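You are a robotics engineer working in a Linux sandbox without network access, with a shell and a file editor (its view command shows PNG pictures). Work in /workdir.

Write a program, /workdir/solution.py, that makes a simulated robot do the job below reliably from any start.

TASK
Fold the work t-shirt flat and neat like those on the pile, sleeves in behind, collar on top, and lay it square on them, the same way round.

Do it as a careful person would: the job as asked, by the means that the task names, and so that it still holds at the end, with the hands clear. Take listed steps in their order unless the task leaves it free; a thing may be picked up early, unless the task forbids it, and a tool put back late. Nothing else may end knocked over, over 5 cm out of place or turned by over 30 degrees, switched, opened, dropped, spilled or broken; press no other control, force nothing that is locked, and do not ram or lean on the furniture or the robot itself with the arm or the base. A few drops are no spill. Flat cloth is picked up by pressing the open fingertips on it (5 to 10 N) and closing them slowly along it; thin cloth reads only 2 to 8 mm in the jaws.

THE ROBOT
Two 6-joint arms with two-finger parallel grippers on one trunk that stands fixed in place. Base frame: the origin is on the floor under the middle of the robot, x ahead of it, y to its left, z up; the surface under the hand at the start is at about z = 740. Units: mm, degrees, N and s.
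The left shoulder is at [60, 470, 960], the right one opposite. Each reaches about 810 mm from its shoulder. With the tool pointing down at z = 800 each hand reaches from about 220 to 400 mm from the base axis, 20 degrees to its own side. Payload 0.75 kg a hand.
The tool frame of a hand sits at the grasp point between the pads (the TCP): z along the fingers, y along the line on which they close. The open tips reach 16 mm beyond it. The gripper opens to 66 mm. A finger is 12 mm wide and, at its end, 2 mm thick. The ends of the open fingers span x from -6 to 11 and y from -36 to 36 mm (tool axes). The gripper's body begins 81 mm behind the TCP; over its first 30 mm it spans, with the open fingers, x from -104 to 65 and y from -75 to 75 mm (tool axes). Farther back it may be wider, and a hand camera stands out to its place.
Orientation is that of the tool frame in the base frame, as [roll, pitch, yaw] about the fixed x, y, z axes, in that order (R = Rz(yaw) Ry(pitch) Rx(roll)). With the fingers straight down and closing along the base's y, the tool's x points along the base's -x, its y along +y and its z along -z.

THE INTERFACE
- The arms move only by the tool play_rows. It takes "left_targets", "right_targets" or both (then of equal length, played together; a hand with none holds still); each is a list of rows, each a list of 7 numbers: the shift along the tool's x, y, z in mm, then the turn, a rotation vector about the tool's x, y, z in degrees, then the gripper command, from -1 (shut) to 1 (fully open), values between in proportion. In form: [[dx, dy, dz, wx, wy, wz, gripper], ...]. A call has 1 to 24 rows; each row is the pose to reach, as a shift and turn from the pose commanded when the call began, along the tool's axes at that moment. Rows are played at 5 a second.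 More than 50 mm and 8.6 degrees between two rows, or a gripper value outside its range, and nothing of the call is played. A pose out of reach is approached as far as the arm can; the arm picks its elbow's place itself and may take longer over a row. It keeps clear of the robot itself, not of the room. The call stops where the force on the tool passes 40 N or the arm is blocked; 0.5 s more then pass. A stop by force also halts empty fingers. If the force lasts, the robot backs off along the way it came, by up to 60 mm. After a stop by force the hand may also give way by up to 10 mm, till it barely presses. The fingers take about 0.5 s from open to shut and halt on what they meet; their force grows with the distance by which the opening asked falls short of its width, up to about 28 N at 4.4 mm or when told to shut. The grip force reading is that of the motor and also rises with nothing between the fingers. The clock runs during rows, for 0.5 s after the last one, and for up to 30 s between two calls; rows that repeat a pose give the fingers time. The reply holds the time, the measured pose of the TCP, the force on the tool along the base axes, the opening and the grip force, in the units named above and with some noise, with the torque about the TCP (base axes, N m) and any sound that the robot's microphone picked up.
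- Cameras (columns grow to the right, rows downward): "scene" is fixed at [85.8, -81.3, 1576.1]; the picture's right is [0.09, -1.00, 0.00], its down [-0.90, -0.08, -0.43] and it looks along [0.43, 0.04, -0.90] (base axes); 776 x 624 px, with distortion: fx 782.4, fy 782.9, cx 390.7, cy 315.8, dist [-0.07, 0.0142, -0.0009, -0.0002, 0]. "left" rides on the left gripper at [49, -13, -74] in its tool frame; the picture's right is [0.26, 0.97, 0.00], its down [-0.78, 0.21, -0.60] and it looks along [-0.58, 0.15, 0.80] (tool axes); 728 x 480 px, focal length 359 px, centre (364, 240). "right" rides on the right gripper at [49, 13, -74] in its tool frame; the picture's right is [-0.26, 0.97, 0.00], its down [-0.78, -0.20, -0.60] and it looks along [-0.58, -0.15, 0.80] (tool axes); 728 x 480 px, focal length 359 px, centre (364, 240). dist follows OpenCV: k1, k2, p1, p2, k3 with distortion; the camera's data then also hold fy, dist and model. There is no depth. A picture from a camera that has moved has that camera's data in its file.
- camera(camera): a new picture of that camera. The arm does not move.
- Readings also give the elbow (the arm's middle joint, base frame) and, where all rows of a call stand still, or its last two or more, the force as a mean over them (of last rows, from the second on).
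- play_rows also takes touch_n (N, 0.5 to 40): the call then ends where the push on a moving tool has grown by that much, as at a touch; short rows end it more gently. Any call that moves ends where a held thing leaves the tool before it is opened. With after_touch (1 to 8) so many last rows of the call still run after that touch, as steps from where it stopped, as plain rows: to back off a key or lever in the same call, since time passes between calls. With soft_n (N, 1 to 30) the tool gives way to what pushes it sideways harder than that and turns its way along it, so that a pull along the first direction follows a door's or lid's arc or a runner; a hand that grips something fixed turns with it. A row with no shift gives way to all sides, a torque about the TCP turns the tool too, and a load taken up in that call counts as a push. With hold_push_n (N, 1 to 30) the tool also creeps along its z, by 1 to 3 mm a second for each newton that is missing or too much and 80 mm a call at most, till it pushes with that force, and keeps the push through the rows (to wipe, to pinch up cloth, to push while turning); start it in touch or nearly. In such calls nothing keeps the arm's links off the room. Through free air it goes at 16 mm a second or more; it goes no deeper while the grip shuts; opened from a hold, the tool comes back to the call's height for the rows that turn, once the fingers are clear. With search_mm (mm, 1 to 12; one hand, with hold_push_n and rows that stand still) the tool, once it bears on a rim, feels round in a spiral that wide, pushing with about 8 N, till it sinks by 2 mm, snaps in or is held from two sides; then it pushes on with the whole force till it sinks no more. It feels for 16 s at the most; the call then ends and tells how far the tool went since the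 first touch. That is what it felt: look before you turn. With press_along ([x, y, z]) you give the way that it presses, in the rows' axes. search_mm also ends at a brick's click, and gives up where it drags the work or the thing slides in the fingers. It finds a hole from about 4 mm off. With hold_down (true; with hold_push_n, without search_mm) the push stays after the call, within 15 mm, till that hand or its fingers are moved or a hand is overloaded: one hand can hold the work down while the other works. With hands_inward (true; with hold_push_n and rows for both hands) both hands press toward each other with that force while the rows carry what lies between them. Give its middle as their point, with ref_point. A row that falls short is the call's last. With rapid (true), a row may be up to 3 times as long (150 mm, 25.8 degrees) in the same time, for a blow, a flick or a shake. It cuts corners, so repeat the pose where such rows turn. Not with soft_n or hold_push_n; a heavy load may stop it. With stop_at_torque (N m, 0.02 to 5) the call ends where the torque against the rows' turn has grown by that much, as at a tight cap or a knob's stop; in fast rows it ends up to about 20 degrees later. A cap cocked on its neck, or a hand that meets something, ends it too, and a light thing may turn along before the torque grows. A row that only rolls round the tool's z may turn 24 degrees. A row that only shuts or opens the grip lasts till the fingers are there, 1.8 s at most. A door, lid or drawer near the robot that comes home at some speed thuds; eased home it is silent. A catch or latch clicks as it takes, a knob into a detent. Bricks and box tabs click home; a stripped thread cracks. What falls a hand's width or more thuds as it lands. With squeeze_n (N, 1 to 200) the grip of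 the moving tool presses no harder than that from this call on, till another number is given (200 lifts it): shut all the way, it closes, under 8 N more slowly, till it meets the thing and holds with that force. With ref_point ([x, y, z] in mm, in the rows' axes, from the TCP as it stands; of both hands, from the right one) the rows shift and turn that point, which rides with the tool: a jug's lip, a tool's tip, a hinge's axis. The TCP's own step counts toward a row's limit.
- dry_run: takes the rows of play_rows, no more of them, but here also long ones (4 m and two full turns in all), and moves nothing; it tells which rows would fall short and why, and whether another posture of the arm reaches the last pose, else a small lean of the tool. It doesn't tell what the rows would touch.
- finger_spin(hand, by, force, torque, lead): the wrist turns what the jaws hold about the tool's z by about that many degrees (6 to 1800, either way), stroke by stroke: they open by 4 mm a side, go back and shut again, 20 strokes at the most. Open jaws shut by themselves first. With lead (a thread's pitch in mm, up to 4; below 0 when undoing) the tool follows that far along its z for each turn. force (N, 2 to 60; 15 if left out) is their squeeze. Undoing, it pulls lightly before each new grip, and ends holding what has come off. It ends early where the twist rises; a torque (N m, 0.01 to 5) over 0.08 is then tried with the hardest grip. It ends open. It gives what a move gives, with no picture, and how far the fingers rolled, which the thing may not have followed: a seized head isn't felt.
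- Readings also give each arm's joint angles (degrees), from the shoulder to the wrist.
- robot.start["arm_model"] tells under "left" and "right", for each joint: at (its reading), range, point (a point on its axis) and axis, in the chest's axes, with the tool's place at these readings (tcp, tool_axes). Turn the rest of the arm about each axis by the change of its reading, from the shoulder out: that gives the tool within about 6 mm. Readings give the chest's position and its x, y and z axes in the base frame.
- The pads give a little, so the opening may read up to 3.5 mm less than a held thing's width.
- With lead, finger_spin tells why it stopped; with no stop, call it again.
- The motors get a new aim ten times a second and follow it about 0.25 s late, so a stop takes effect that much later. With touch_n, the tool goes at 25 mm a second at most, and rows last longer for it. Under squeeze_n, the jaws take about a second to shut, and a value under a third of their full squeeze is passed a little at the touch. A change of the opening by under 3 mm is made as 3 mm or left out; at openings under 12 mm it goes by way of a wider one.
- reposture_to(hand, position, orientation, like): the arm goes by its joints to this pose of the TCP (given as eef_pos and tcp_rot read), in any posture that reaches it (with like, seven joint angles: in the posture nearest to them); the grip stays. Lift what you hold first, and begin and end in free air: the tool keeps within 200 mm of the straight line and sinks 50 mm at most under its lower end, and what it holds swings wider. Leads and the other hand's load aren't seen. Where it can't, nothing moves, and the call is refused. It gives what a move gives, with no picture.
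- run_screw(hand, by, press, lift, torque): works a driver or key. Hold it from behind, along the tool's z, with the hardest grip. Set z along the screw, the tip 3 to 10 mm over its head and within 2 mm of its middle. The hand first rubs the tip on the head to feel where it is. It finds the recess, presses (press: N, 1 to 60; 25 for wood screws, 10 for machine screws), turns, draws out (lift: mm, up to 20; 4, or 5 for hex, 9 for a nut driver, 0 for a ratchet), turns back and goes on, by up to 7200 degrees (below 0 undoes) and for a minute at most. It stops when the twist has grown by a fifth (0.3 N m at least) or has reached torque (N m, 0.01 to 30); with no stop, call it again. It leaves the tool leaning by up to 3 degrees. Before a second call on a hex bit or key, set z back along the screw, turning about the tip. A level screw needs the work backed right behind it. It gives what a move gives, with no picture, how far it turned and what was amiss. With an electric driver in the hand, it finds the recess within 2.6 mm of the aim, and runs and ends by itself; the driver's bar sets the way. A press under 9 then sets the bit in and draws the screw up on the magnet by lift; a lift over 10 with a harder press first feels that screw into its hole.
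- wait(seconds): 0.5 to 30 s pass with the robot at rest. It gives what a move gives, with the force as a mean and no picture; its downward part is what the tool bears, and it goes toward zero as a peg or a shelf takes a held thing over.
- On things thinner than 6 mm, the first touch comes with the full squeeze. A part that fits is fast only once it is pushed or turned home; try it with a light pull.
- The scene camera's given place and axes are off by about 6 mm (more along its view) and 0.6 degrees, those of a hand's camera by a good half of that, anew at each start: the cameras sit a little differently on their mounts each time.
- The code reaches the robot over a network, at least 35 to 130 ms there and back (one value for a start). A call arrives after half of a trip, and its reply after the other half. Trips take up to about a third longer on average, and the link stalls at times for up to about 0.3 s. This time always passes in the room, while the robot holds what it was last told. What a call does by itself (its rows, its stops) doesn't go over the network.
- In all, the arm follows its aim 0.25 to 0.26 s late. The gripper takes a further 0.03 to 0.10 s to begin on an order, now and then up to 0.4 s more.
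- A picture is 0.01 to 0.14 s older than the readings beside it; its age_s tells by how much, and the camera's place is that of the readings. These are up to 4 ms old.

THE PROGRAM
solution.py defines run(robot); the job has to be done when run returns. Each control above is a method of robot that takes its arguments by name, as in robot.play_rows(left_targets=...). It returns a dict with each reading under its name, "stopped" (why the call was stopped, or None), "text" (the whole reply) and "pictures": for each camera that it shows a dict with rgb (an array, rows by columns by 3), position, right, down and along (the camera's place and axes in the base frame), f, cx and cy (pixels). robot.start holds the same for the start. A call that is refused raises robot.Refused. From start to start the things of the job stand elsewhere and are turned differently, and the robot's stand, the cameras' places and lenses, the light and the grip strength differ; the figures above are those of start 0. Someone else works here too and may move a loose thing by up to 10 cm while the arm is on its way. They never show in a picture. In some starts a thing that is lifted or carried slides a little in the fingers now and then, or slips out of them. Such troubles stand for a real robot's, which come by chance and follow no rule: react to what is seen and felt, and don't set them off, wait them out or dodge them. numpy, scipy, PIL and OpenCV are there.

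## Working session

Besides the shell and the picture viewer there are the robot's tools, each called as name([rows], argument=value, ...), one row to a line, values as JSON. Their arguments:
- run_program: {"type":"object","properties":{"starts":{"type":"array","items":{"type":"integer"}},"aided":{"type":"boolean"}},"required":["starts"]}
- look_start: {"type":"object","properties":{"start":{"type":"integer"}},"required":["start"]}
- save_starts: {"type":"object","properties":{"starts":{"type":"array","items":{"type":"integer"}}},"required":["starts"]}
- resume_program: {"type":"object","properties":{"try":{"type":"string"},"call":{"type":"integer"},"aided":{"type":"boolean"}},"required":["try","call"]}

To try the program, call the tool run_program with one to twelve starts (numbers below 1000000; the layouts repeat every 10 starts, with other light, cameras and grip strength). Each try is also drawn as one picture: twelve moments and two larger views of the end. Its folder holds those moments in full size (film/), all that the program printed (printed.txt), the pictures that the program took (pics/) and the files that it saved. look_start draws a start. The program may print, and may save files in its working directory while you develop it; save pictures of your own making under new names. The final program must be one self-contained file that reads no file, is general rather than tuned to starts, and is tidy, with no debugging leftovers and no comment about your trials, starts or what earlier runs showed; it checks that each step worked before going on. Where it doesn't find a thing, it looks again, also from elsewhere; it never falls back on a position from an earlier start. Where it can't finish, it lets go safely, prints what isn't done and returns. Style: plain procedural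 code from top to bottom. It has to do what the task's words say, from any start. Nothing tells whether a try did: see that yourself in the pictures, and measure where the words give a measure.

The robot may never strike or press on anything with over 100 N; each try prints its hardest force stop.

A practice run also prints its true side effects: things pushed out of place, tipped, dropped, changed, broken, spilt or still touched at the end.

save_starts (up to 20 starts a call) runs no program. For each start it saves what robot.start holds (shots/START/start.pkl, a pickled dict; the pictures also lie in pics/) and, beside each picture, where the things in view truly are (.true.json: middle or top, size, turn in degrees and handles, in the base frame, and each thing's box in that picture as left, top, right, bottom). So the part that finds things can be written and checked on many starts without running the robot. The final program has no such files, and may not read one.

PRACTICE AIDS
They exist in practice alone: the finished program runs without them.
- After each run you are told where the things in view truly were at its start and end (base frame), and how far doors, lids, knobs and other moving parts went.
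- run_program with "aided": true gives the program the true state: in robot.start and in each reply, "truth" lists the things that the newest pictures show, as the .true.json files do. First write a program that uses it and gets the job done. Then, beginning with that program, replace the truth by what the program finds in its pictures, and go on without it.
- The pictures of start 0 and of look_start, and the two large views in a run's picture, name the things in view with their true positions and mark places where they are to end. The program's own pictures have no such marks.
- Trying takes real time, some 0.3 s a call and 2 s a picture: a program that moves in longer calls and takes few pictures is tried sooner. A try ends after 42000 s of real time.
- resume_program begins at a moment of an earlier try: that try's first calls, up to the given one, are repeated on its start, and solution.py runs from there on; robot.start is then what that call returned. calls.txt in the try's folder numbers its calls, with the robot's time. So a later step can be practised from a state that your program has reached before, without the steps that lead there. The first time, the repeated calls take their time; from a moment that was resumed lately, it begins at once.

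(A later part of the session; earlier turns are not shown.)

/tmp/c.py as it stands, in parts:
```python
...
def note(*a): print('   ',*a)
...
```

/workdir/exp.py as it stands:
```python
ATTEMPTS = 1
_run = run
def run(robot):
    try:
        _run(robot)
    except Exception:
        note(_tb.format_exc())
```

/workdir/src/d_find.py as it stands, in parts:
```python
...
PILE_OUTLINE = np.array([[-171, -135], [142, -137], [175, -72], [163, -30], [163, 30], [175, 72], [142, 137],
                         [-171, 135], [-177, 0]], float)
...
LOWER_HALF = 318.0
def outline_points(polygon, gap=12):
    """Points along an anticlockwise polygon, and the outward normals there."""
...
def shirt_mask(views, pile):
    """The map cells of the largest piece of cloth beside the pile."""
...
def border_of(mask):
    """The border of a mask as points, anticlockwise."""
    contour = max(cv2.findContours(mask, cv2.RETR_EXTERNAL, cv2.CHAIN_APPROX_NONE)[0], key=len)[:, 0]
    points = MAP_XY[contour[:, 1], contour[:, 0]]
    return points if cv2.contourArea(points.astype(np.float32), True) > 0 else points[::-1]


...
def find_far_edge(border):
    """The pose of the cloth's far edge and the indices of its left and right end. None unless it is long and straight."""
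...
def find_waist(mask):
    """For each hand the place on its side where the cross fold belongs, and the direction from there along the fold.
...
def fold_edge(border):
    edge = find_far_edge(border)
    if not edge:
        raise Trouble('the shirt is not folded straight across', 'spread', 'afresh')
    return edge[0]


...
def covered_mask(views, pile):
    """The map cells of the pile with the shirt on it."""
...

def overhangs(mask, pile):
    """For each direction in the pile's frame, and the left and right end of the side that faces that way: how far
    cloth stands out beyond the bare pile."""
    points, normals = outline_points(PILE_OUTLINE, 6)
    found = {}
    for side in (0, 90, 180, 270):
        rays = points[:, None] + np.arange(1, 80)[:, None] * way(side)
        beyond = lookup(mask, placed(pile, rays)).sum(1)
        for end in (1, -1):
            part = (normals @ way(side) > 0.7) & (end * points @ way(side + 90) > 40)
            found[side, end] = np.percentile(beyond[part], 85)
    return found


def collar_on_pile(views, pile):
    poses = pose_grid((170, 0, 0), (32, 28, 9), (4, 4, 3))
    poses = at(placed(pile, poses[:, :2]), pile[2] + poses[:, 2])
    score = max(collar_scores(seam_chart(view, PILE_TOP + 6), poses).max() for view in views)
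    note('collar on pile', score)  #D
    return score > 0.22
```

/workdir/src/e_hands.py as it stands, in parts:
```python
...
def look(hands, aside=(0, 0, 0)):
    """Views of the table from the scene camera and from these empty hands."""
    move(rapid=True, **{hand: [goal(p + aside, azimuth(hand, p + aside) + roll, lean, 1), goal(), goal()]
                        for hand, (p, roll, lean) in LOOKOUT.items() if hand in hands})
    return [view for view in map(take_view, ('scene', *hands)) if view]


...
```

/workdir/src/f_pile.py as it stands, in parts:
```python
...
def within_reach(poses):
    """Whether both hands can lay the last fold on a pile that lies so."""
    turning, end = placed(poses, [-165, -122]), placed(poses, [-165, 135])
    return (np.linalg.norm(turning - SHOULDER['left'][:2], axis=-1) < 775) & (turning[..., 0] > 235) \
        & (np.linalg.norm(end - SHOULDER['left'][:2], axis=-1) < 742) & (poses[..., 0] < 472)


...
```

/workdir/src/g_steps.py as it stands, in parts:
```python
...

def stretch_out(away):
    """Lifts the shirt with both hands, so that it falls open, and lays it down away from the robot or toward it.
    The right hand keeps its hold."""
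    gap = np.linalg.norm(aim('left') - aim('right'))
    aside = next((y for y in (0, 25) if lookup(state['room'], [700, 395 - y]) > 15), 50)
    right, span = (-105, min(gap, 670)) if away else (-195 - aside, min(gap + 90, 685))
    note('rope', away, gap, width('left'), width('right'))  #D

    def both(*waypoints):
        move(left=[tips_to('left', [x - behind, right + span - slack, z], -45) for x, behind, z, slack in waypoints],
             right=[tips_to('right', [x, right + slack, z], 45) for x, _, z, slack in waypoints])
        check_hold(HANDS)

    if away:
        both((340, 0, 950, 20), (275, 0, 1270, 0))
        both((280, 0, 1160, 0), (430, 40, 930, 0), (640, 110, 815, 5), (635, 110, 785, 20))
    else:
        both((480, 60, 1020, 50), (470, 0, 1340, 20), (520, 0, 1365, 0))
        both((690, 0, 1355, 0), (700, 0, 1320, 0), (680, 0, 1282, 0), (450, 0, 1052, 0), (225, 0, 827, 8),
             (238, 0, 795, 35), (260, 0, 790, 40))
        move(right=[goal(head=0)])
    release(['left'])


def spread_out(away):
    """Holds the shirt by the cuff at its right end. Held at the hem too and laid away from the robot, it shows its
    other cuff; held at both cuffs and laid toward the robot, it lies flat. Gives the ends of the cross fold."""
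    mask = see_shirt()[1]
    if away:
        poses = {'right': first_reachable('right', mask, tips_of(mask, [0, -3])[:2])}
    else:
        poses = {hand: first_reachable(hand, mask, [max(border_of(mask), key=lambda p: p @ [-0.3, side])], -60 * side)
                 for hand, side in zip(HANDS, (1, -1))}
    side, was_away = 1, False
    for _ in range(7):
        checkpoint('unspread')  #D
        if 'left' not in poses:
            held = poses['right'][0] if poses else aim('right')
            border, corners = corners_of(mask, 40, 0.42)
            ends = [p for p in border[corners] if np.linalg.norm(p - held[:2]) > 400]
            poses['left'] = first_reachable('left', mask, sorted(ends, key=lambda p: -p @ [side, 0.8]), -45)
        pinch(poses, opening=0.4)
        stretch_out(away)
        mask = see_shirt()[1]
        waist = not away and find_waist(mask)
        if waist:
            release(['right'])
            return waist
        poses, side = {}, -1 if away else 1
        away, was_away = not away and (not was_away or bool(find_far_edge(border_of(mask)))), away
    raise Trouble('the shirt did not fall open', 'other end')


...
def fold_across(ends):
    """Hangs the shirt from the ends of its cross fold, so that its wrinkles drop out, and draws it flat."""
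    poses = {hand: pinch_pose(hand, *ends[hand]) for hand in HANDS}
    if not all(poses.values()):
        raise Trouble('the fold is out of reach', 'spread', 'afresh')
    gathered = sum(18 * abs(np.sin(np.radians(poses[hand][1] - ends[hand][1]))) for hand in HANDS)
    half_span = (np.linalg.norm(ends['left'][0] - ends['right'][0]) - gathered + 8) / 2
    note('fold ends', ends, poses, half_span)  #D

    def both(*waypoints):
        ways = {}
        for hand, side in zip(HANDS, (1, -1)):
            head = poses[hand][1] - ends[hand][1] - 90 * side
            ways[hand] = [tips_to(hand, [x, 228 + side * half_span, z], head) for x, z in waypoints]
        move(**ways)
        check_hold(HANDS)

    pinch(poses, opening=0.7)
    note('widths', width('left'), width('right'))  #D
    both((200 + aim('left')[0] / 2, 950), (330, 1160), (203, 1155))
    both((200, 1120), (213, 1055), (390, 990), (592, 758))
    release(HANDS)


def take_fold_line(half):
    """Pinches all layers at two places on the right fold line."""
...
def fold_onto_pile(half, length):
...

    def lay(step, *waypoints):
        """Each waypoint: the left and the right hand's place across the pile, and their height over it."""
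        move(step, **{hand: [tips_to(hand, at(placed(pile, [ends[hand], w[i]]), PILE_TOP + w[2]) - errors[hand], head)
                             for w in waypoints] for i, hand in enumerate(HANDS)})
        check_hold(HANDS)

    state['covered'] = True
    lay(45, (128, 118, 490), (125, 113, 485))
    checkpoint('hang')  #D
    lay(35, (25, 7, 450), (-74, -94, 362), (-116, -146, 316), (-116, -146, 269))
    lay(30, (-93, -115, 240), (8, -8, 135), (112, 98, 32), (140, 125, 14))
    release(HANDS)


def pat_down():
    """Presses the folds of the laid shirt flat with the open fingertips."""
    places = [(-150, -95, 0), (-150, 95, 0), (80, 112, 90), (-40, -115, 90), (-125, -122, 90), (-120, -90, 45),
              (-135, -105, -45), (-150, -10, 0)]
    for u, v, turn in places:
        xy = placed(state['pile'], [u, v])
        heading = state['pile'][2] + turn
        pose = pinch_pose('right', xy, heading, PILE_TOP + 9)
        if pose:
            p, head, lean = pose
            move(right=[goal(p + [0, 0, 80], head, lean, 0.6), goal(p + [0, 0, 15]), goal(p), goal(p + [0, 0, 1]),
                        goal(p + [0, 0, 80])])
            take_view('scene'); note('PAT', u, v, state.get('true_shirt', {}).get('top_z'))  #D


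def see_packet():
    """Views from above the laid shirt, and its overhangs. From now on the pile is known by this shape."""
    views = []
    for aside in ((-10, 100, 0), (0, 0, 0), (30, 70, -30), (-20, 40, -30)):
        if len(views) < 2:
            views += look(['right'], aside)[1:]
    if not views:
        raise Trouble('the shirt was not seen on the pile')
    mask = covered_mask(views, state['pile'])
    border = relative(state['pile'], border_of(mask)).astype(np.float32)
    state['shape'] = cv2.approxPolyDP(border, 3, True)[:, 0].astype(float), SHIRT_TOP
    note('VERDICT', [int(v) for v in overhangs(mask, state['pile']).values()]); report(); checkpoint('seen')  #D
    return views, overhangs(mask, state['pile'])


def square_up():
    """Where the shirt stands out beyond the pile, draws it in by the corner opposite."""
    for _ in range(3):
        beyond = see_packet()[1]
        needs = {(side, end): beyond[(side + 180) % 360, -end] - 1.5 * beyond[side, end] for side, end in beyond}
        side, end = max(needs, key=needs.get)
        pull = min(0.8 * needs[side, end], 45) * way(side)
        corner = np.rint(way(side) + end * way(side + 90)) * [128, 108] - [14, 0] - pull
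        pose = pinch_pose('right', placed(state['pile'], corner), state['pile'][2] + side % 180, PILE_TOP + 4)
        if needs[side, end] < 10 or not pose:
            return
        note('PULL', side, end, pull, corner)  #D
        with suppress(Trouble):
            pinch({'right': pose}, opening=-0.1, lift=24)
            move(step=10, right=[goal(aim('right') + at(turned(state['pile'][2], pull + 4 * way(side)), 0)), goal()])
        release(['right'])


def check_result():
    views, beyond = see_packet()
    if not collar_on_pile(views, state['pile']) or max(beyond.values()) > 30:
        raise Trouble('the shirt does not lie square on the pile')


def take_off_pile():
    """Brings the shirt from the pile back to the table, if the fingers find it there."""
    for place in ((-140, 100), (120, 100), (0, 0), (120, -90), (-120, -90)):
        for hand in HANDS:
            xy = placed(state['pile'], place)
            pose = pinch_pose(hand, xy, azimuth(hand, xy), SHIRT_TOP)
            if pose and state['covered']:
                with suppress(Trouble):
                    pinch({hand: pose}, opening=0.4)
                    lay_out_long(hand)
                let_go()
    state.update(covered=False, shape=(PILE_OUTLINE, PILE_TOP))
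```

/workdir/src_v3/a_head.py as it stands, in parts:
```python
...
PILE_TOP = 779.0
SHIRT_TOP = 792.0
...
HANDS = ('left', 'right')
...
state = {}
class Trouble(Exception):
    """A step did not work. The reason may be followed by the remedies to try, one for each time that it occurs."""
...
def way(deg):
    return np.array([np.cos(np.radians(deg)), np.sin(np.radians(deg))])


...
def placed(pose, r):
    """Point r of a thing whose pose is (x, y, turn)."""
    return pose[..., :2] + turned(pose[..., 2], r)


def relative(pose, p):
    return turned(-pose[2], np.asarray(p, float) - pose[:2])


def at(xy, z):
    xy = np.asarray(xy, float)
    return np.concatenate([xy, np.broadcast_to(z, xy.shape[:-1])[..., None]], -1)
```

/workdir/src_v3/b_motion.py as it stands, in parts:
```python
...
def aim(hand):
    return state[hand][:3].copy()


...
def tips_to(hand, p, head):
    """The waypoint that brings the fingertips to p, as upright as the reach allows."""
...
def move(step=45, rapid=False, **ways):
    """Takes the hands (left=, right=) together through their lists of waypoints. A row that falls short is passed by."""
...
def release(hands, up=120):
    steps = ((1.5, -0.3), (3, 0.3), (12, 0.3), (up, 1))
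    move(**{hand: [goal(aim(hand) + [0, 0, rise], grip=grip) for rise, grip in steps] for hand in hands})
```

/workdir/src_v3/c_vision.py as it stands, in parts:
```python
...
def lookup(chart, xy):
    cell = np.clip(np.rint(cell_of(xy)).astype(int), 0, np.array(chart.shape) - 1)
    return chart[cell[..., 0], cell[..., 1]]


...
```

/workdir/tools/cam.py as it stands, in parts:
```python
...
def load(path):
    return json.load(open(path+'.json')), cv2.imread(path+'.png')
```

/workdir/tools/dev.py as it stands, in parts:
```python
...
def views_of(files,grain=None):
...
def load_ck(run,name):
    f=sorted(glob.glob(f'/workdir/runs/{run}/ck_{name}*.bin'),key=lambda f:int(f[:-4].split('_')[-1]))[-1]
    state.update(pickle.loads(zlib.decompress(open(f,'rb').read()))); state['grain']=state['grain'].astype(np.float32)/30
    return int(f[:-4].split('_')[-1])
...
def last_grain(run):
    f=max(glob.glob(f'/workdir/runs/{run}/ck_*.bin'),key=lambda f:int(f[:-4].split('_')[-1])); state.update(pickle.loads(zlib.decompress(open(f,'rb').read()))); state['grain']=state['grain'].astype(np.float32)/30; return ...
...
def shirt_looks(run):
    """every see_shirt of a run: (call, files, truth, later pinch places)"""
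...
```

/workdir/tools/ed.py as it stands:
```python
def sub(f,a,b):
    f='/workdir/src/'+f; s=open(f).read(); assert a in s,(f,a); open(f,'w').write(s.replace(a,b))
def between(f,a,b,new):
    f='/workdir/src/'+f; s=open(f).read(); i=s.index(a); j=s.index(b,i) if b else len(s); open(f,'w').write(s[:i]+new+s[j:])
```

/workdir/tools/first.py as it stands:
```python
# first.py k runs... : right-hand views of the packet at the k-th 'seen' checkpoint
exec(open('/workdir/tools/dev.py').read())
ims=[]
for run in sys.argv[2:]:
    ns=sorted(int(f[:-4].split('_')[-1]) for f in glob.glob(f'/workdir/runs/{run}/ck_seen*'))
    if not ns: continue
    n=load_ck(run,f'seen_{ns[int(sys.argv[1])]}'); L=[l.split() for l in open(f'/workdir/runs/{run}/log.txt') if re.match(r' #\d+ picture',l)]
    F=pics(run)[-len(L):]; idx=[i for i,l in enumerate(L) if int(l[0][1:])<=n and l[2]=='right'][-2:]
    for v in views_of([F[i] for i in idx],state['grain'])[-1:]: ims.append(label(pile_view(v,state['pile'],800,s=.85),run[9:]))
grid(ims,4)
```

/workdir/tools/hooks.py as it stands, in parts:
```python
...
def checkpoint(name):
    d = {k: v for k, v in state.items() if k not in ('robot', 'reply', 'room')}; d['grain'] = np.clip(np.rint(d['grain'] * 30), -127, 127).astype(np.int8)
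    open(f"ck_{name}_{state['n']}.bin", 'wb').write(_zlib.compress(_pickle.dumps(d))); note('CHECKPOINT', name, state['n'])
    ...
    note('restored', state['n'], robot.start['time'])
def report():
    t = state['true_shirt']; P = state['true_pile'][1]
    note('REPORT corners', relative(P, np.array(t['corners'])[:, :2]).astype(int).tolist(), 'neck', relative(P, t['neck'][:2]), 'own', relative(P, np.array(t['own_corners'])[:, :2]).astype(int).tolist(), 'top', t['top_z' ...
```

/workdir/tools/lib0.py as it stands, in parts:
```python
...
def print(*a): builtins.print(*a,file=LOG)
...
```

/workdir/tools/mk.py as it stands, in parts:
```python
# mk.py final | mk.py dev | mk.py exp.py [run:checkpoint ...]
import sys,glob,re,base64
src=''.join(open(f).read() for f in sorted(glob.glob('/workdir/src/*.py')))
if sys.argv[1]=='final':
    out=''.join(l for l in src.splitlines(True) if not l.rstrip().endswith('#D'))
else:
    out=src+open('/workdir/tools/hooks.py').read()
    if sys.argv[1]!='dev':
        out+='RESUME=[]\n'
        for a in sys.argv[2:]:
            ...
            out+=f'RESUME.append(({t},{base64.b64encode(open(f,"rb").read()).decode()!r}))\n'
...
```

View /workdir/pics/m.png

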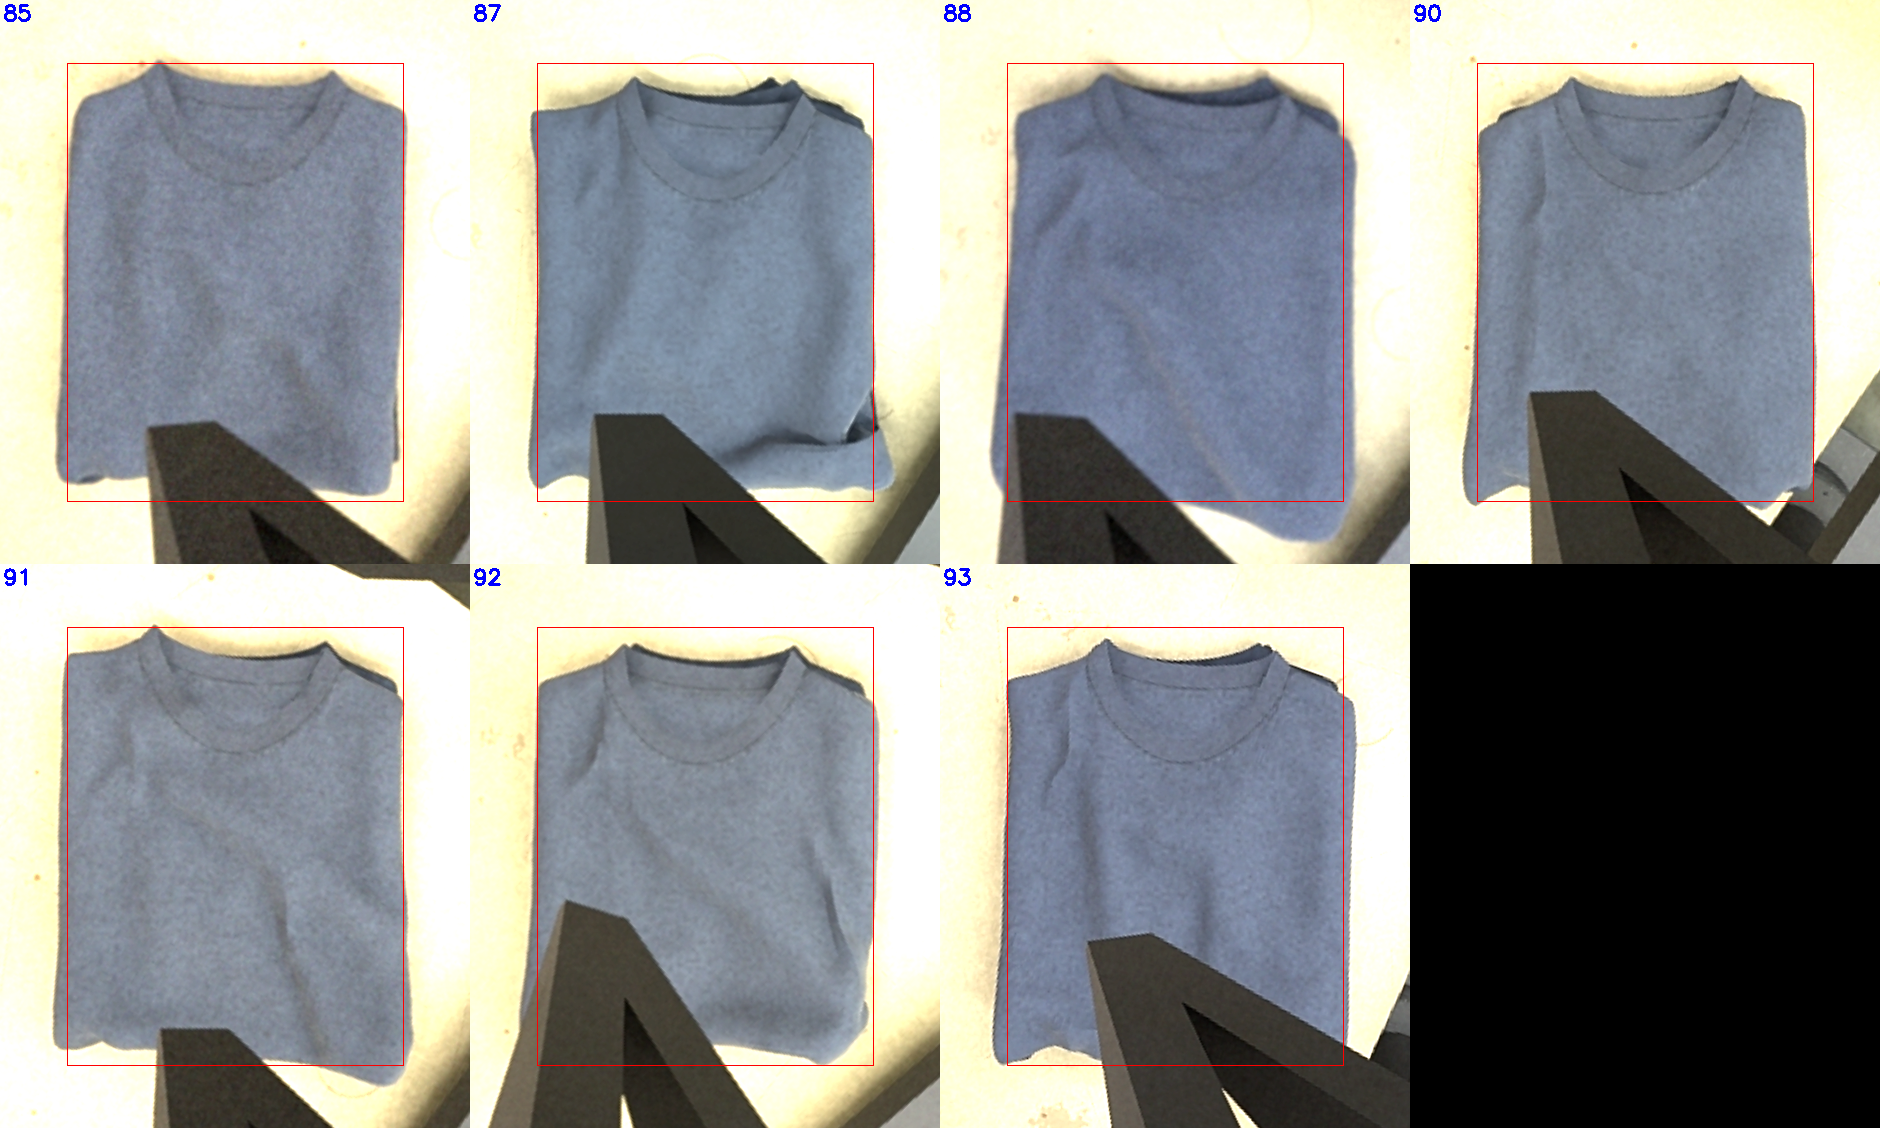

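```bash
cd /workdir && cp -r src src_v4
cat > tools/t_clear.py <<'E'
exec(open('/workdir/tools/dev.py').read())
from multiprocessing import Pool
def one(run):
    g=last_grain(run); out=[]
    load_ck(run,'unspread'); pile=state['pile']
    for n,F,t,P in shirt_looks(run)[2:]:
        V=views_of(F,g)
        try: mask=shirt_mask(V,pile)
        except Trouble: continue
        out.append((run,n,np.packbits(mask)))
    return out
R=[r.split('/')[-1] for r in sorted(glob.glob('/workdir/keep/05[456]_*'))]
pickle.dump(sum(Pool(2).map(one,R),[]),open('/workdir/keep/masks.pkl','wb'))
E
time python3 tools/t_clear.py
cat > tools/t_clear2.py <<'E'
exec(open('/workdir/tools/dev.py').read())
for run,n,m in pickle.load(open('/workdir/keep/masks.pkl','rb')):
    mask=np.unpackbits(m).reshape(450,900)
    border=border_of(mask); hem=find_far_edge(border)
    if not hem: continue
    line,left,right=hem; local=relative(line,border); o=[]
    for corner,side in ((left,1),(right,-1)):
        run_=local[(corner+side*np.arange(300))%len(border)]
        flank=run_[np.argmax(run_[:,0]<-50):np.argmax(run_[:,0]<-260)]
        if len(flank)<60: break
        fit=np.polyfit(*flank.T,1); off=side*(run_[:,1]-np.polyval(fit,run_[:,0]))
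        if np.abs(np.polyval(fit,flank[:,0])-flank[:,1]).max()>22: break
        k=np.argmax((off>16)&(run_[:,0]<-260)); o.append((int(-run_[k,0]-318),int(placed(line,[-318,np.polyval(fit,-318)])[0])))
    if len(o)==2: print(run,n,o)
E
python3 tools/t_clear2.py
```

```text
054_start69 59 [(73, 370), (80, 385)]
054_start70 60 [(94, 383), (62, 355)]
054_start71 69 [(80, 396), (93, 404)]
054_start72 67 [(86, 396), (77, 391)]
054_start73 59 [(83, 398), (61, 372)]
054_start75 59 [(70, 374), (79, 375)]
054_start78 62 [(85, 364), (78, 376)]
055_start74 79 [(25, 323), (38, 339)]
055_start76 61 [(101, 388), (54, 359)]
055_start77 59 [(-13, 274), (38, 324)]
055_start77 75 [(-26, 273), (48, 323)]
055_start77 128 [(94, 377), (67, 347)]
055_start79 57 [(79, 383), (92, 403)]
055_start80 60 [(88, 375), (83, 355)]
055_start80 109 [(-9, 284), (11, 275)]
055_start80 128 [(-44, 303), (-29, 298)]
055_start81 69 [(73, 368), (98, 409)]
055_start81 291 [(9, 347), (-287, 252)]
055_start81 324 [(-14, 331), (-287, 282)]
055_start83 59 [(68, 374), (75, 377)]
056_start84 69 [(39, 338), (25, 353)]
056_start85 62 [(82, 365), (52, 346)]
056_start86 42 [(-37, 292), (-307, 335)]
056_start86 59 [(33, 316), (-6, 288)]
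056_start86 92 [(-22, 278), (20, 309)]
056_start86 125 [(12, 306), (19, 308)]
056_start87 59 [(65, 349), (80, 371)]
056_start88 60 [(40, 356), (33, 341)]
056_start89 78 [(35, 300), (46, 311)]
056_start89 111 [(-6, 264), (22, 298)]
056_start89 144 [(18, 285), (47, 320)]
056_start90 61 [(39, 325), (25, 319)]
056_start91 70 [(74, 368), (83, 377)]
056_start92 121 [(74, 352), (39, 320)]
056_start93 79 [(90, 368), (86, 376)]
real	1m11.642s
user	1m55.365s
sys	0m18.316s
```

```bash
cd /workdir && python3 - <<'E'
exec(open('/workdir/tools/ed.py').read())
between('d_find.py','def find_waist(mask):','def fold_edge(border):','''def find_waist(mask):
    """For each hand the place on its side where the cross fold belongs, and the direction from there along the fold.
    None unless the lower half of the shirt lies flat, its hem away from the robot, and the sleeves are out of the way."""
    border = border_of(mask)
    hem = find_far_edge(border)
    if not hem:
        return None
    line, left, right = hem
    ends = []
    for corner, side in ((left, 1), (right, -1)):
        down, across = relative(line, border[(corner + side * np.arange(300)) % len(border)]).T
        flank = np.s_[np.argmax(down < -50):np.argmax(down < -260)]
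        if len(down[flank]) < 60:
            return None
        fit = np.polyfit(down[flank], across[flank], 1)
        bulge = side * (across - np.polyval(fit, down))
        sleeve = -down[np.argmax((bulge > 16) & (down < -260))]
        ends.append([-LOWER_HALF, np.polyval(fit, -LOWER_HALF) - 18 * side])
        note('waist', line, placed(line, ends[-1]), 'flaw', np.abs(bulge[flank]).max(), 'clear', sleeve - LOWER_HALF)  #D
        if np.abs(bulge[flank]).max() > 22 or sleeve < LOWER_HALF + 30:
            return None
    if not 408 < ends[0][1] - ends[1][1] < 470:
        return None
    return {hand: (placed(line, end), line[2] - 90 * side) for hand, end, side in zip(HANDS, ends, (1, -1))}


''')
E
cat tools/ed.py; grep -n "def fold_edge" -B6 src/d_find.py | head -30
```

```text
def sub(f,a,b):
    f='/workdir/src/'+f; s=open(f).read(); assert a in s,(f,a); open(f,'w').write(s.replace(a,b))
def between(f,a,b,new):
    f='/workdir/src/'+f; s=open(f).read(); i=s.index(a); j=s.index(b,i) if b else len(s); open(f,'w').write(s[:i]+new+s[j:])
181-            return None
182-    if not 408 < ends[0][1] - ends[1][1] < 470:
183-        return None
184-    return {hand: (placed(line, end), line[2] - 90 * side) for hand, end, side in zip(HANDS, ends, (1, -1))}
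185-
186-
187:def fold_edge(border):
```

```bash
cd /workdir && python3 - <<'E'
exec(open('/workdir/tools/ed.py').read())
sub('g_steps.py','''def stretch_out(away):
    """Lifts the shirt with both hands, so that it falls open, and lays it down away from the robot or toward it.
    The right hand keeps its hold."""
    gap = np.linalg.norm(aim('left') - aim('right'))
''','''def stretch_out(away, short):
    """Lifts the shirt with both hands, so that it falls open, and lays it down away from the robot or toward it.
    The right hand keeps its hold. The hands go lower where the shirt hangs short, as it does from a narrow hold."""
    gap = np.linalg.norm(aim('left') - aim('right'))
    drop = np.clip(660 - gap + 30 * short, 0, 75)
''')
sub('g_steps.py','''        both((690, 0, 1355, 0), (700, 0, 1320, 0), (680, 0, 1282, 0), (450, 0, 1052, 0), (225, 0, 827, 8),
             (238, 0, 795, 35), (260, 0, 790, 40))
''','''        end = max(225, 193 + drop)
        both((690, 0, 1355, 0), (700, 0, 1320 - drop, 0), (680, 0, 1282 - drop, 0), (450, 0, 1052 - drop, 0),
             (end, 0, end + 602 - drop, 8), (max(end, 238), 0, 795, 35), (max(end, 252), 0, 790, 40))
''')
sub('g_steps.py',"side, was_away = 1, False","side, was_away, short = 1, True, False")
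sub('g_steps.py',"        stretch_out(away)\n","        stretch_out(away, short)\n")
sub('g_steps.py','''        poses, side = {}, -1 if away else 1
        away, was_away = not away and (not was_away or bool(find_far_edge(border_of(mask)))), away
''','''        hem = not away and find_far_edge(border_of(mask))
        if hem:
            short = placed(hem[0], [0, 160])[0] < 670
        poses, side = {}, -1 if away else 1
        away, was_away = bool(hem) or not (away or was_away), away
''')
sub('g_steps.py','''        """Each waypoint: the left and the right hand's place across the pile, and their height over it."""
        move(step, **{hand: [tips_to(hand, at(placed(pile, [ends[hand], w[i]]), PILE_TOP + w[2]) - errors[hand], head)
                             for w in waypoints] for i, hand in enumerate(HANDS)})
''','''        """Each waypoint: how far ahead the hands are, the left and the right one's place across the pile, their height."""
        move(step, **{hand: [tips_to(hand, at(placed(pile, [ends[hand] + u, v[i]]), PILE_TOP + z) - errors[hand], head)
                             for u, *v, z in waypoints] for i, hand in enumerate(HANDS)})
''')
between('g_steps.py',"    lay(45, (128","    release(HANDS)\n\n\ndef pat_down",'''    lay(45, (18, 141, 118, 490), (18, 138, 113, 485))
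    checkpoint('hang')  #D
    lay(35, (18, 38, 8, 450), (18, -60, -92, 362), (18, -106, -144, 316), (18, -109, -144, 269))
    lay(30, (16, -90, -114, 240), (10, 5, -8, 135), (4, 104, 98, 32), (3, 131, 124, 14))
''')
between('g_steps.py',"    places = [(-150","    for u, v, turn in places",'''    places = [(-150, -95, 0), (-150, 95, 0), (-130, 118, 90), (-165, 100, 0), (80, 112, 90), (-40, -115, 90),
              (-125, -118, 90), (-165, -100, 0)]
''')
between('g_steps.py',"def see_packet():","def take_off_pile",'''def check_result():
    """Looks at the laid shirt from above. From now on the pile is known by the shape that it has now."""
    views = []
    for aside in ((-10, 100, 0), (0, 0, 0), (30, 70, -30), (-20, 40, -30)):
        if len(views) < 2:
            views += look(['right'], aside)[1:]
    if not views:
        raise Trouble('the shirt was not seen on the pile')
    mask = covered_mask(views, state['pile'])
    border = relative(state['pile'], border_of(mask)).astype(np.float32)
    state['shape'] = cv2.approxPolyDP(border, 3, True)[:, 0].astype(float), SHIRT_TOP
    note('VERDICT', [int(v) for v in overhangs(mask, state['pile'])]); report(); checkpoint('seen')  #D
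    if not collar_on_pile(views, state['pile']) or max(overhangs(mask, state['pile'])) > 30:
        raise Trouble('the shirt does not lie square on the pile')


''')
between('d_find.py',"def overhangs","def collar_on_pile",'''def overhangs(mask, pile):
    """For both ends of each side: how far cloth stands out beyond the bare pile."""
    points, normals = outline_points(PILE_OUTLINE, 6)
    found = []
    for side in (0, 90, 180, 270):
        rays = points[:, None] + np.arange(1, 80)[:, None] * way(side)
        beyond = lookup(mask, placed(pile, rays)).sum(1)
        for end in (1, -1):
            part = (normals @ way(side) > 0.7) & (end * points @ way(side + 90) > 40)
            found.append(np.percentile(beyond[part], 85))
    return found


''')
sub('z_run.py',"            square_up()\n","")
sub('f_pile.py',"turning, end = placed(poses, [-165, -122]), placed(poses, [-165, 135])","turning, end = placed(poses, [-147, -110]), placed(poses, [-162, 131])")
sub('f_pile.py',"axis=-1) < 775)","axis=-1) < 786)")
sub('f_pile.py',"axis=-1) < 742)","axis=-1) < 744)")
sub('f_pile.py',"(turning[..., 0] > 235)","(turning[..., 0] > 252)")
s=open('tools/hooks.py').read().replace("def report():\n","def report():\n    if 'true_pile' not in state: return\n"); open('tools/hooks.py','w').write(s)
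E
cat tools/t_mock.py; cat tools/sim_push.py; time python3 tools/sim_push.py 0,1,3,4,5,7 3 2>&1 | tail -30
```

```text
exec(open('/workdir/tools/mock.py').read().split("G['run'](R())")[0])
r=R(); G['begin'](r); S=G['state']; G['see_pile'](); S['home']=S['pile']; G['see_shirt'](); S['pile']=np.array([442,-306,-56.]);  G['take_view']=lambda c:None;G['report']=lambda:None
H=G['HANDS']; G['look'](H)
XY=G['MAP_XY']; mask=((XY[...,0]>230)&(XY[...,0]<690)&(abs(XY[...,1]-125)<225)).astype(np.uint8)
G['pinch']({'left':G['pinch_pose']('left',np.array([400,550.]),-45),'right':G['pinch_pose']('right',np.array([340,-50.]),80)})
G['stretch_out'](True);G['look'](['left'])
for p in ([680,280.],[640,80.]):
    G['pinch']({'left':G['pinch_pose']('left',np.array(p),-45)}); G['stretch_out'](True);G['look'](['left'])
G['pinch']({'left':G['pinch_pose']('left',np.array([252,380.]),-45)}); G['stretch_out'](False);G['let_go']()
G['fold_across'](G['find_waist'](mask))
G['look'](H)
G['fold_onto_pile'](np.array([600,200,180.]),378)
G['look'](H);G['pat_down']()
print(open('/tmp/log.txt').read())
exec(open('/workdir/tools/dev.py').read())
MANY=float(os.environ.get('MANY',20));SIG=float(os.environ.get('SIG',.8));rng=np.random.default_rng(1)
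homes=[(501,-427,21),(399,-268,10),(399,-308,16),(491,-438,-12),(452,-245,10),(385,-465,3),(403,-433,-8),(405,-367,-13),(411,-416,12),(455,-424,-10)]
for h in [homes[int(a)] for a in sys.argv[1].split(',')]:
    t0=time.time()
    state['home']=np.array(h,float)-[float(sys.argv[2]),0,0]; P=[(g,push_planner(g,y)) for g,y in ((out_of_the_way,50),(within_reach,float(os.environ.get("YL",-70))),(back_home,150))]
    t0=time.time()-t0; res=[]; shown=0
    for t in range(16):
        p=state['home'].copy(); r=[]
        for g,b in P:
            n=0; tr=[]
            try:
                while not g(p) and n<16:
                    q=b(p,[]).copy(); tr.append((p.round().tolist(),q.round().tolist())); q[3]+=rng.normal(0,7); p=slid(p,q)+rng.normal(0,[4,4,1.5]); n+=1
            except Trouble: n=-1
            if (n<0 or n>9) and shown<2 and len(sys.argv)>3: shown+=1; print(g.__name__,*tr,p,sep='\n   ')
            r.append(n)
        res.append(r)
    print(h,round(t0),np.array(res).T.tolist())
(501, -427, 21) 40 [[0, 0, 0, 0, 0, 0, 0, 0, 0, 0, 0, 0, 0, 0, 0, 0], [4, 4, 4, 4, 4, 4, 4, 4, 4, 4, 6, 4, 4, 4, 4, 4], [3, 2, 3, 3, 3, 3, 3, 3, 3, 2, 3, 2, 3, 3, 2, 2]]
(399, -268, 10) 39 [[1, 1, 1, 1, 1, 1, 1, 1, 1, 1, 1, 1, 1, 1, 1, 1], [4, 4, 4, 6, 3, 2, 2, 4, 5, 4, 4, 4, 4, 3, 4, 4], [2, 2, 3, 4, 4, 2, 2, 4, 10, 3, 4, 2, 2, 4, 2, 3]]
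(491, -438, -12) 38 [[0, 0, 0, 0, 0, 0, 0, 0, 0, 0, 0, 0, 0, 0, 0, 0], [6, 6, 5, 3, 3, 3, 3, 3, 5, 3, 3, 3, 3, 6, 2, 3], [2, 3, 2, 3, 2, 2, 2, 3, 2, 2, 2, 2, 2, 2, 2, 2]]
(452, -245, 10) 34 [[1, 1, 1, 1, 1, 1, 1, 1, 1, 1, 1, 1, 1, 1, 1, 1], [3, 2, 3, 2, 2, 2, 3, 2, 3, 2, 2, 3, 2, 2, 3, 3], [2, 3, 2, 2, 2, 3, 2, 2, 2, 2, 2, 2, 2, 2, 2, 3]]
(385, -465, 3) 39 [[0, 0, 0, 0, 0, 0, 0, 0, 0, 0, 0, 0, 0, 0, 0, 0], [7, 2, 2, 5, 3, 4, 3, 3, 4, 2, 3, 3, 3, 2, 3, 4], [1, 3, 3, 2, 3, 2, 3, 3, 2, 3, 2, 2, 1, 3, 2, 2]]
(405, -367, -13) 40 [[0, 0, 0, 0, 0, 0, 0, 0, 0, 0, 0, 0, 0, 0, 0, 0], [4, 5, 4, 4, 5, 6, 4, 6, 2, 4, 5, 4, 6, 5, 4, 5], [1, 1, 3, 3, 6, 5, 1, 2, 1, 1, 2, 3, 2, 3, 3, 2]]
real	3m51.360s
user	3m29.084s
sys	0m15.189s
```

```bash
cd /workdir && sed -i "s/G\['stretch_out'\](True)/G['stretch_out'](True,False)/g; s/G\['stretch_out'\](False)/G['stretch_out'](False,True)/g" tools/t_mock.py && sed -i 's/ATTEMPTS = 1/ATTEMPTS = 3/' exp.py && python3 tools/mk.py exp.py && python3 tools/t_mock.py 050_start49 2>&1 | tail -70 | cut -c1-150
```

```text
Traceback (most recent call last):
  File "/workdir/tools/t_mock.py", line 10, in <module>
    G['fold_across'](G['find_waist'](mask))
    ~~~~~~~~~~~~~~~~^^^^^^^^^^^^^^^^^^^^^^^
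  File "solution", line 1049, in fold_across
TypeError: 'NoneType' object is not subscriptable
```

```bash
cd /workdir && python3 - <<'E'
exec(open('/workdir/tools/ed.py').read())
sub('d_find.py',"sleeve = -down[np.argmax((bulge > 16) & (down < -260))]","sleeve = next(iter(-down[(bulge > 16) & (down < -260)]), np.inf)")
E
python3 tools/mk.py exp.py && python3 tools/t_mock.py 050_start49 2>&1 | tail -60 | cut -c1-130
```

```text
 #93 t143.2 r [ 400 -420 1330 -160   38    6] err [0 0 0] F [0 0 0] w 66.0 20
 #94 t147.3 l [ 405 -126 1010  111   20  -35] err [0 0 0] F [0 0 0] w 66.0 20
 #94 t147.3 r [ 562 -358 1010  114    0    0] err [0 0 0] F [0 0 0] w 66.0 20
 #95 t148.4 l [451 -95 960 114  20 -29] err [0 0 0] F [0 0 0] w 66.0 20
 #95 t148.4 r [ 607 -327  960  114    1    0] err [0 0 0] F [0 0 0] w 66.0 20
 #96 t150.5 l [ 480  200 1050    0    0    0] err [0 0 0] F [0 0 0] w 66.0 20
 #96 t150.5 r [ 400 -250 1050   30    0    0] err [0 0 0] F [0 0 0] w 66.0 20
 #97 t151.8 l [575  59 954 -13  28  -7] err [0 0 0] F [0 0 0] w 66.0 20
 #97 t151.8 r [332  58 955 -10  22  -1] err [0 0 0] F [0 0 0] w 66.0 20
 #98 t153.1 l [575  59 904 -13  26  -6] err [0 0 0] F [0 0 0] w 66.0 20
 #98 t153.1 r [332  58 905 -10  21  -4] err [0 0 0] F [0 0 0] w 66.0 20
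 #99 t154.4 l [575  59 789 -13  26  -6] err [0 0 0] F [0 0 0] w 66.0 20
 #99 t154.4 r [332  58 790 -10  21  -4] err [0 0 0] F [0 0 0] w 66.0 20
 #100 t155.7 l [575  59 756 -13  26  -6] err [0 0 0] F [0 0 0] w 66.0 20
 #100 t155.7 r [332  58 757 -10  21  -4] err [0 0 0] F [0 0 0] w 66.0 20
 #101 t156.4 l [575  59 747 -13  26  -6] err [0 0 9] F [0 0 0] w 66.0 20
 #101 t156.4 r [332  58 748 -10  21  -4] err [0 0 8] F [0 0 0] w 66.0 20
 #102 t157.1 l [575  59 738 -13  26  -6] err [ 0  0 18] F [0 0 0] w 66.0 20
 #102 t157.1 r [332  58 739 -10  21  -4] err [ 0  0 17] F [0 0 0] w 66.0 20
 #103 t157.8 l [575  59 729 -13  26  -6] err [ 0  0 27] F [0 0 0] w 66.0 20
 #103 t157.8 r [332  58 730 -10  21  -4] err [ 0  0 26] F [0 0 0] w 66.0 20
pinch left miss [ 0.  -0.   1.7]
pinch right miss [0.  0.  1.1]
 #104 t160.1 l [576  58 729 -13  26  -6] err [ 0  0 27] F [0 0 0] w 6 20
 #104 t160.1 r [334  58 730 -10  21  -4] err [ 0  0 26] F [0 0 0] w 6 20
 #105 t160.8 l [576  58 747 -13  26  -6] err [0 0 9] F [0 0 0] w 6 20
 #105 t160.8 r [334  58 748 -10  21  -4] err [0 0 8] F [0 0 0] w 6 20
widths 6 6 {'left': (array([574.9,  58.6, 754.3]), np.float64(-13.0), array([26.3, -6.1])), 'right': (array([332.4,  58. , 754.9])
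 #106 t161.7 l [576  58 807 -13  26  -6] err [0 0 0] F [0 0 0] w 6 20
 #106 t161.7 r [334  58 808 -10  21  -4] err [0 0 0] F [0 0 0] w 6 20
 #107 t166.6 l [ 500   74 1280   80   51  -31] err [0 0 0] F [0 0 0] w 6 20
 #107 t166.6 r [ 500 -174 1280   80   47   14] err [0 0 0] F [0 0 0] w 6 20
 #108 t168.9 l [ 462  -89 1267  114   47  -66] err [0 0 0] F [0 0 0] w 6 20
 #108 t168.9 r [ 578 -326 1275  114   46   13] err [0 0 0] F [0 0 0] w 6 20
CHECKPOINT hang 108
 #109 t171.8 l [ 262 -227 1057   97   16  -55] err [0 0 0] F [0 0 0] w 6 20
 #109 t171.8 r [ 376 -466 1064  114    0    0] err [0 0 0] F [0 0 0] w 6 20
 #110 t175.1 l [453 -88 807 114  15 -21] err [0 0 0] F [0 0 0] w 6 20
 #110 t175.1 r [ 590 -304  809  114    0    0] err [0 0 0] F [0 0 0] w 6 20
 #111 t176.8 l [453 -88 927 114  18 -25] err [0 0 0] F [0 0 0] w 66.0 20
 #111 t176.8 r [ 590 -304  929  114    0    0] err [0 0 0] F [0 0 0] w 66.0 20
 #112 t181.1 l [ 380  260 1320  135   33  -22] err [0 0 0] F [0 0 0] w 66.0 20
 #112 t181.1 r [ 400 -420 1330 -160   38    6] err [0 0 0] F [0 0 0] w 66.0 20
 #113 t185.6 r [ 279 -235  884  -56    0    0] err [0 0 0] F [0 0 0] w 52.8 20
PAT -150 -95 None
 #114 t188.3 r [ 437 -129  884  -56    0    0] err [0 0 0] F [0 0 0] w 52.8 20
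PAT -150 95 None
 #115 t192.4 r [ 467 -132  884   34    0    0] err [0 0 0] F [0 0 0] w 52.8 20
PAT -130 118 None
 #116 t196.5 r [ 433 -113  884  -56    0    0] err [0 0 0] F [0 0 0] w 52.8 20
PAT -165 100 None
 #117 t200.6 r [ 580 -310  884   34    0    0] err [0 0 0] F [0 0 0] w 52.8 20
PAT 80 112 None
 #118 t203.5 r [ 324 -337  884   34    0    0] err [0 0 0] F [0 0 0] w 52.8 20
PAT -40 -115 None
 #119 t205.6 r [ 274 -268  884   34    0    0] err [0 0 0] F [0 0 0] w 52.8 20
PAT -125 -118 None
 #120 t209.7 r [ 267 -225  884  -56    0    0] err [0 0 0] F [0 0 0] w 52.8 20
PAT -165 -100 None
```

run_program(starts=[94,95,96,97,98,99,100,101,102,103], aided=true)

```text
start 94: the program ran to its end; ended at 387 s after 223 calls; force stops 0; side effects: none; picture: runs/057_start94/film.png
truly, at the start (base frame, mm): work t-shirt middle [444.0, 129.0, 782.0], its own corners (two of the hem, then the upper outer ends) [[434.0, 192.0, 742.0], [358.0, 159.0, 741.0], [460.0, 59.0, 741.0], [382.0, 270.0, 741.0]], the middle of its top edge [471.0, 125.0, 748.0], 13% lying open; folded work shirt middle [452.0, -245.0, 769.0], turned -80.0 degrees; folded work shirt middle [457.0, -244.0, 749.0], turned -82.0 degrees
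truly, at the end (base frame, mm): work t-shirt middle [425.0, -259.0, 790.0], its own corners (two of the hem, then the upper outer ends) [[553.0, -190.0, 781.0], [559.0, -256.0, 780.0], [462.0, -189.0, 780.0], [440.0, -285.0, 788.0]], the middle of its top edge [616.0, -234.0, 781.0], 30% lying open

start 95: the program ran to its end; ended at 326 s after 185 calls; force stops 0; side effects: none; picture: runs/057_start95/film.png
truly, at the start (base frame, mm): work t-shirt middle [418.0, -7.0, 782.0], its own corners (two of the hem, then the upper outer ends) [[408.0, 55.0, 742.0], [332.0, 23.0, 741.0], [435.0, -77.0, 741.0], [355.0, 133.0, 741.0]], the middle of its top edge [445.0, -11.0, 748.0], 13% lying open; folded work shirt middle [385.0, -465.0, 769.0], turned -87.0 degrees; folded work shirt middle [390.0, -471.0, 749.0], turned -90.0 degrees
truly, at the end (base frame, mm): work t-shirt middle [373.0, -470.0, 789.0], its own corners (two of the hem, then the upper outer ends) [[515.0, -427.0, 781.0], [506.0, -503.0, 780.0], [414.0, -414.0, 780.0], [426.0, -512.0, 791.0]], the middle of its top edge [558.0, -498.0, 781.0], 30% lying open

start 96: the program ran to its end; ended at 642 s after 373 calls; force stops 0; side effects: none; picture: runs/057_start96/film.png
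truly, at the start (base frame, mm): work t-shirt middle [414.0, -26.0, 782.0], its own corners (two of the hem, then the upper outer ends) [[418.0, 37.0, 742.0], [336.0, 22.0, 741.0], [415.0, -99.0, 741.0], [384.0, 124.0, 741.0]], the middle of its top edge [440.0, -36.0, 746.0], 13% lying open; folded work shirt middle [403.0, -433.0, 769.0], turned -98.0 degrees; folded work shirt middle [407.0, -444.0, 749.0], turned -101.0 degrees
truly, at the end (base frame, mm): work t-shirt middle [393.0, -427.0, 790.0], its own corners (two of the hem, then the upper outer ends) [[581.0, -427.0, 781.0], [527.0, -490.0, 781.0], [457.0, -384.0, 780.0], [396.0, -457.0, 789.0]], the middle of its top edge [549.0, -506.0, 785.0], 28% lying open

start 97: the program ran to its end; ended at 329 s after 182 calls; force stops 0; side effects: none; picture: runs/057_start97/film.png
truly, at the start (base frame, mm): work t-shirt middle [376.0, 81.0, 782.0], its own corners (two of the hem, then the upper outer ends) [[364.0, 143.0, 742.0], [289.0, 108.0, 741.0], [395.0, 11.0, 741.0], [310.0, 219.0, 741.0]], the middle of its top edge [404.0, 78.0, 748.0], 13% lying open; folded work shirt middle [405.0, -367.0, 769.0], turned -103.0 degrees; folded work shirt middle [407.0, -373.0, 749.0], turned -105.0 degrees
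truly, at the end (base frame, mm): work t-shirt middle [411.0, -386.0, 790.0], its own corners (two of the hem, then the upper outer ends) [[543.0, -341.0, 781.0], [536.0, -422.0, 781.0], [456.0, -346.0, 780.0], [448.0, -435.0, 789.0]], the middle of its top edge [602.0, -395.0, 781.0], 30% lying open

start 98: the program ran to its end; ended at 313 s after 174 calls; force stops 0; side effects: none; picture: runs/057_start98/film.png
truly, at the start (base frame, mm): work t-shirt middle [394.0, -4.0, 782.0], its own corners (two of the hem, then the upper outer ends) [[388.0, 59.0, 742.0], [310.0, 31.0, 741.0], [407.0, -75.0, 741.0], [340.0, 140.0, 741.0]], the middle of its top edge [421.0, -9.0, 748.0], 13% lying open; folded work shirt middle [411.0, -416.0, 769.0], turned -78.0 degrees; folded work shirt middle [416.0, -417.0, 749.0], turned -81.0 degrees
truly, at the end (base frame, mm): work t-shirt middle [387.0, -426.0, 789.0], its own corners (two of the hem, then the upper outer ends) [[525.0, -336.0, 781.0], [514.0, -435.0, 781.0], [416.0, -373.0, 780.0], [422.0, -449.0, 789.0]], the middle of its top edge [573.0, -404.0, 781.0], 30% lying open

start 99: the program ran to its end; ended at 348 s after 189 calls; force stops 0; side effects: none; picture: runs/057_start99/film.png
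truly, at the start (base frame, mm): work t-shirt middle [478.0, 14.0, 782.0], its own corners (two of the hem, then the upper outer ends) [[463.0, 75.0, 742.0], [390.0, 38.0, 741.0], [499.0, -55.0, 741.0], [406.0, 150.0, 741.0]], the middle of its top edge [505.0, 12.0, 748.0], 13% lying open; folded work shirt middle [455.0, -424.0, 769.0], turned -100.0 degrees; folded work shirt middle [458.0, -433.0, 749.0], turned -103.0 degrees
truly, at the end (base frame, mm): work t-shirt middle [421.0, -437.0, 790.0], its own corners (two of the hem, then the upper outer ends) [[548.0, -404.0, 784.0], [530.0, -480.0, 781.0], [477.0, -379.0, 780.0], [477.0, -492.0, 789.0]], the middle of its top edge [576.0, -494.0, 781.0], 29% lying open

start 100: the program ran to its end; ended at 345 s after 192 calls; force stops 0; side effects: none; picture: runs/057_start100/film.png
truly, at the start (base frame, mm): work t-shirt middle [479.0, -78.0, 782.0], its own corners (two of the hem, then the upper outer ends) [[448.0, -23.0, 742.0], [388.0, -80.0, 741.0], [519.0, -138.0, 741.0], [373.0, 32.0, 741.0]], the middle of its top edge [506.0, -73.0, 748.0], 13% lying open; folded work shirt middle [501.0, -427.0, 769.0], turned -69.0 degrees; folded work shirt middle [505.0, -438.0, 749.0], turned -71.0 degrees
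truly, at the end (base frame, mm): work t-shirt middle [491.0, -429.0, 790.0], its own corners (two of the hem, then the upper outer ends) [[573.0, -294.0, 781.0], [595.0, -391.0, 781.0], [498.0, -375.0, 780.0], [550.0, -437.0, 792.0]], the middle of its top edge [657.0, -328.0, 781.0], 31% lying open

start 101: the program ran to its end; ended at 341 s after 196 calls; force stops 0; side effects: none; picture: runs/057_start101/film.png
truly, at the start (base frame, mm): work t-shirt middle [374.0, 172.0, 782.0], its own corners (two of the hem, then the upper outer ends) [[331.0, 218.0, 742.0], [286.0, 149.0, 741.0], [427.0, 123.0, 741.0], [245.0, 254.0, 741.0]], the middle of its top edge [399.0, 183.0, 748.0], 13% lying open; folded work shirt middle [399.0, -268.0, 769.0], turned -80.0 degrees; folded work shirt middle [404.0, -267.0, 749.0], turned -83.0 degrees
truly, at the end (base frame, mm): work t-shirt middle [474.0, 216.0, 746.0], its own corners (two of the hem, then the upper outer ends) [[272.0, -19.0, 742.0], [277.0, 441.0, 742.0], [495.0, 483.0, 741.0], [467.0, -42.0, 741.0]], the middle of its top edge [327.0, 217.0, 746.0], 56% lying open
The shirt is not folded on the pile: the collar does not lie on top.

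start 102: the program ran to its end; ended at 355 s after 204 calls; force stops 0; side effects: none; picture: runs/057_start102/film.png
truly, at the start (base frame, mm): work t-shirt middle [353.0, 138.0, 782.0], its own corners (two of the hem, then the upper outer ends) [[338.0, 200.0, 742.0], [265.0, 161.0, 741.0], [375.0, 69.0, 741.0], [280.0, 273.0, 741.0]], the middle of its top edge [380.0, 136.0, 748.0], 13% lying open; folded work shirt middle [399.0, -308.0, 769.0], turned -74.0 degrees; folded work shirt middle [404.0, -314.0, 749.0], turned -76.0 degrees
truly, at the end (base frame, mm): work t-shirt middle [371.0, -307.0, 790.0], its own corners (two of the hem, then the upper outer ends) [[494.0, -239.0, 781.0], [512.0, -337.0, 781.0], [403.0, -253.0, 780.0], [426.0, -333.0, 789.0]], the middle of its top edge [561.0, -299.0, 781.0], 30% lying open

start 103: the program ran to its end; ended at 359 s after 211 calls; force stops 0; side effects: none; picture: runs/057_start103/film.png
truly, at the start (base frame, mm): work t-shirt middle [439.0, -140.0, 782.0], its own corners (two of the hem, then the upper outer ends) [[433.0, -77.0, 742.0], [355.0, -103.0, 741.0], [450.0, -211.0, 741.0], [388.0, 5.0, 741.0]], the middle of its top edge [466.0, -146.0, 748.0], 13% lying open; folded work shirt middle [491.0, -438.0, 769.0], turned -102.0 degrees; folded work shirt middle [493.0, -444.0, 749.0], turned -105.0 degrees
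truly, at the end (base frame, mm): work t-shirt middle [477.0, -434.0, 790.0], its own corners (two of the hem, then the upper outer ends) [[642.0, -373.0, 781.0], [585.0, -448.0, 781.0], [554.0, -399.0, 784.0], [495.0, -470.0, 789.0]], the middle of its top edge [668.0, -478.0, 781.0], 29% lying open
```

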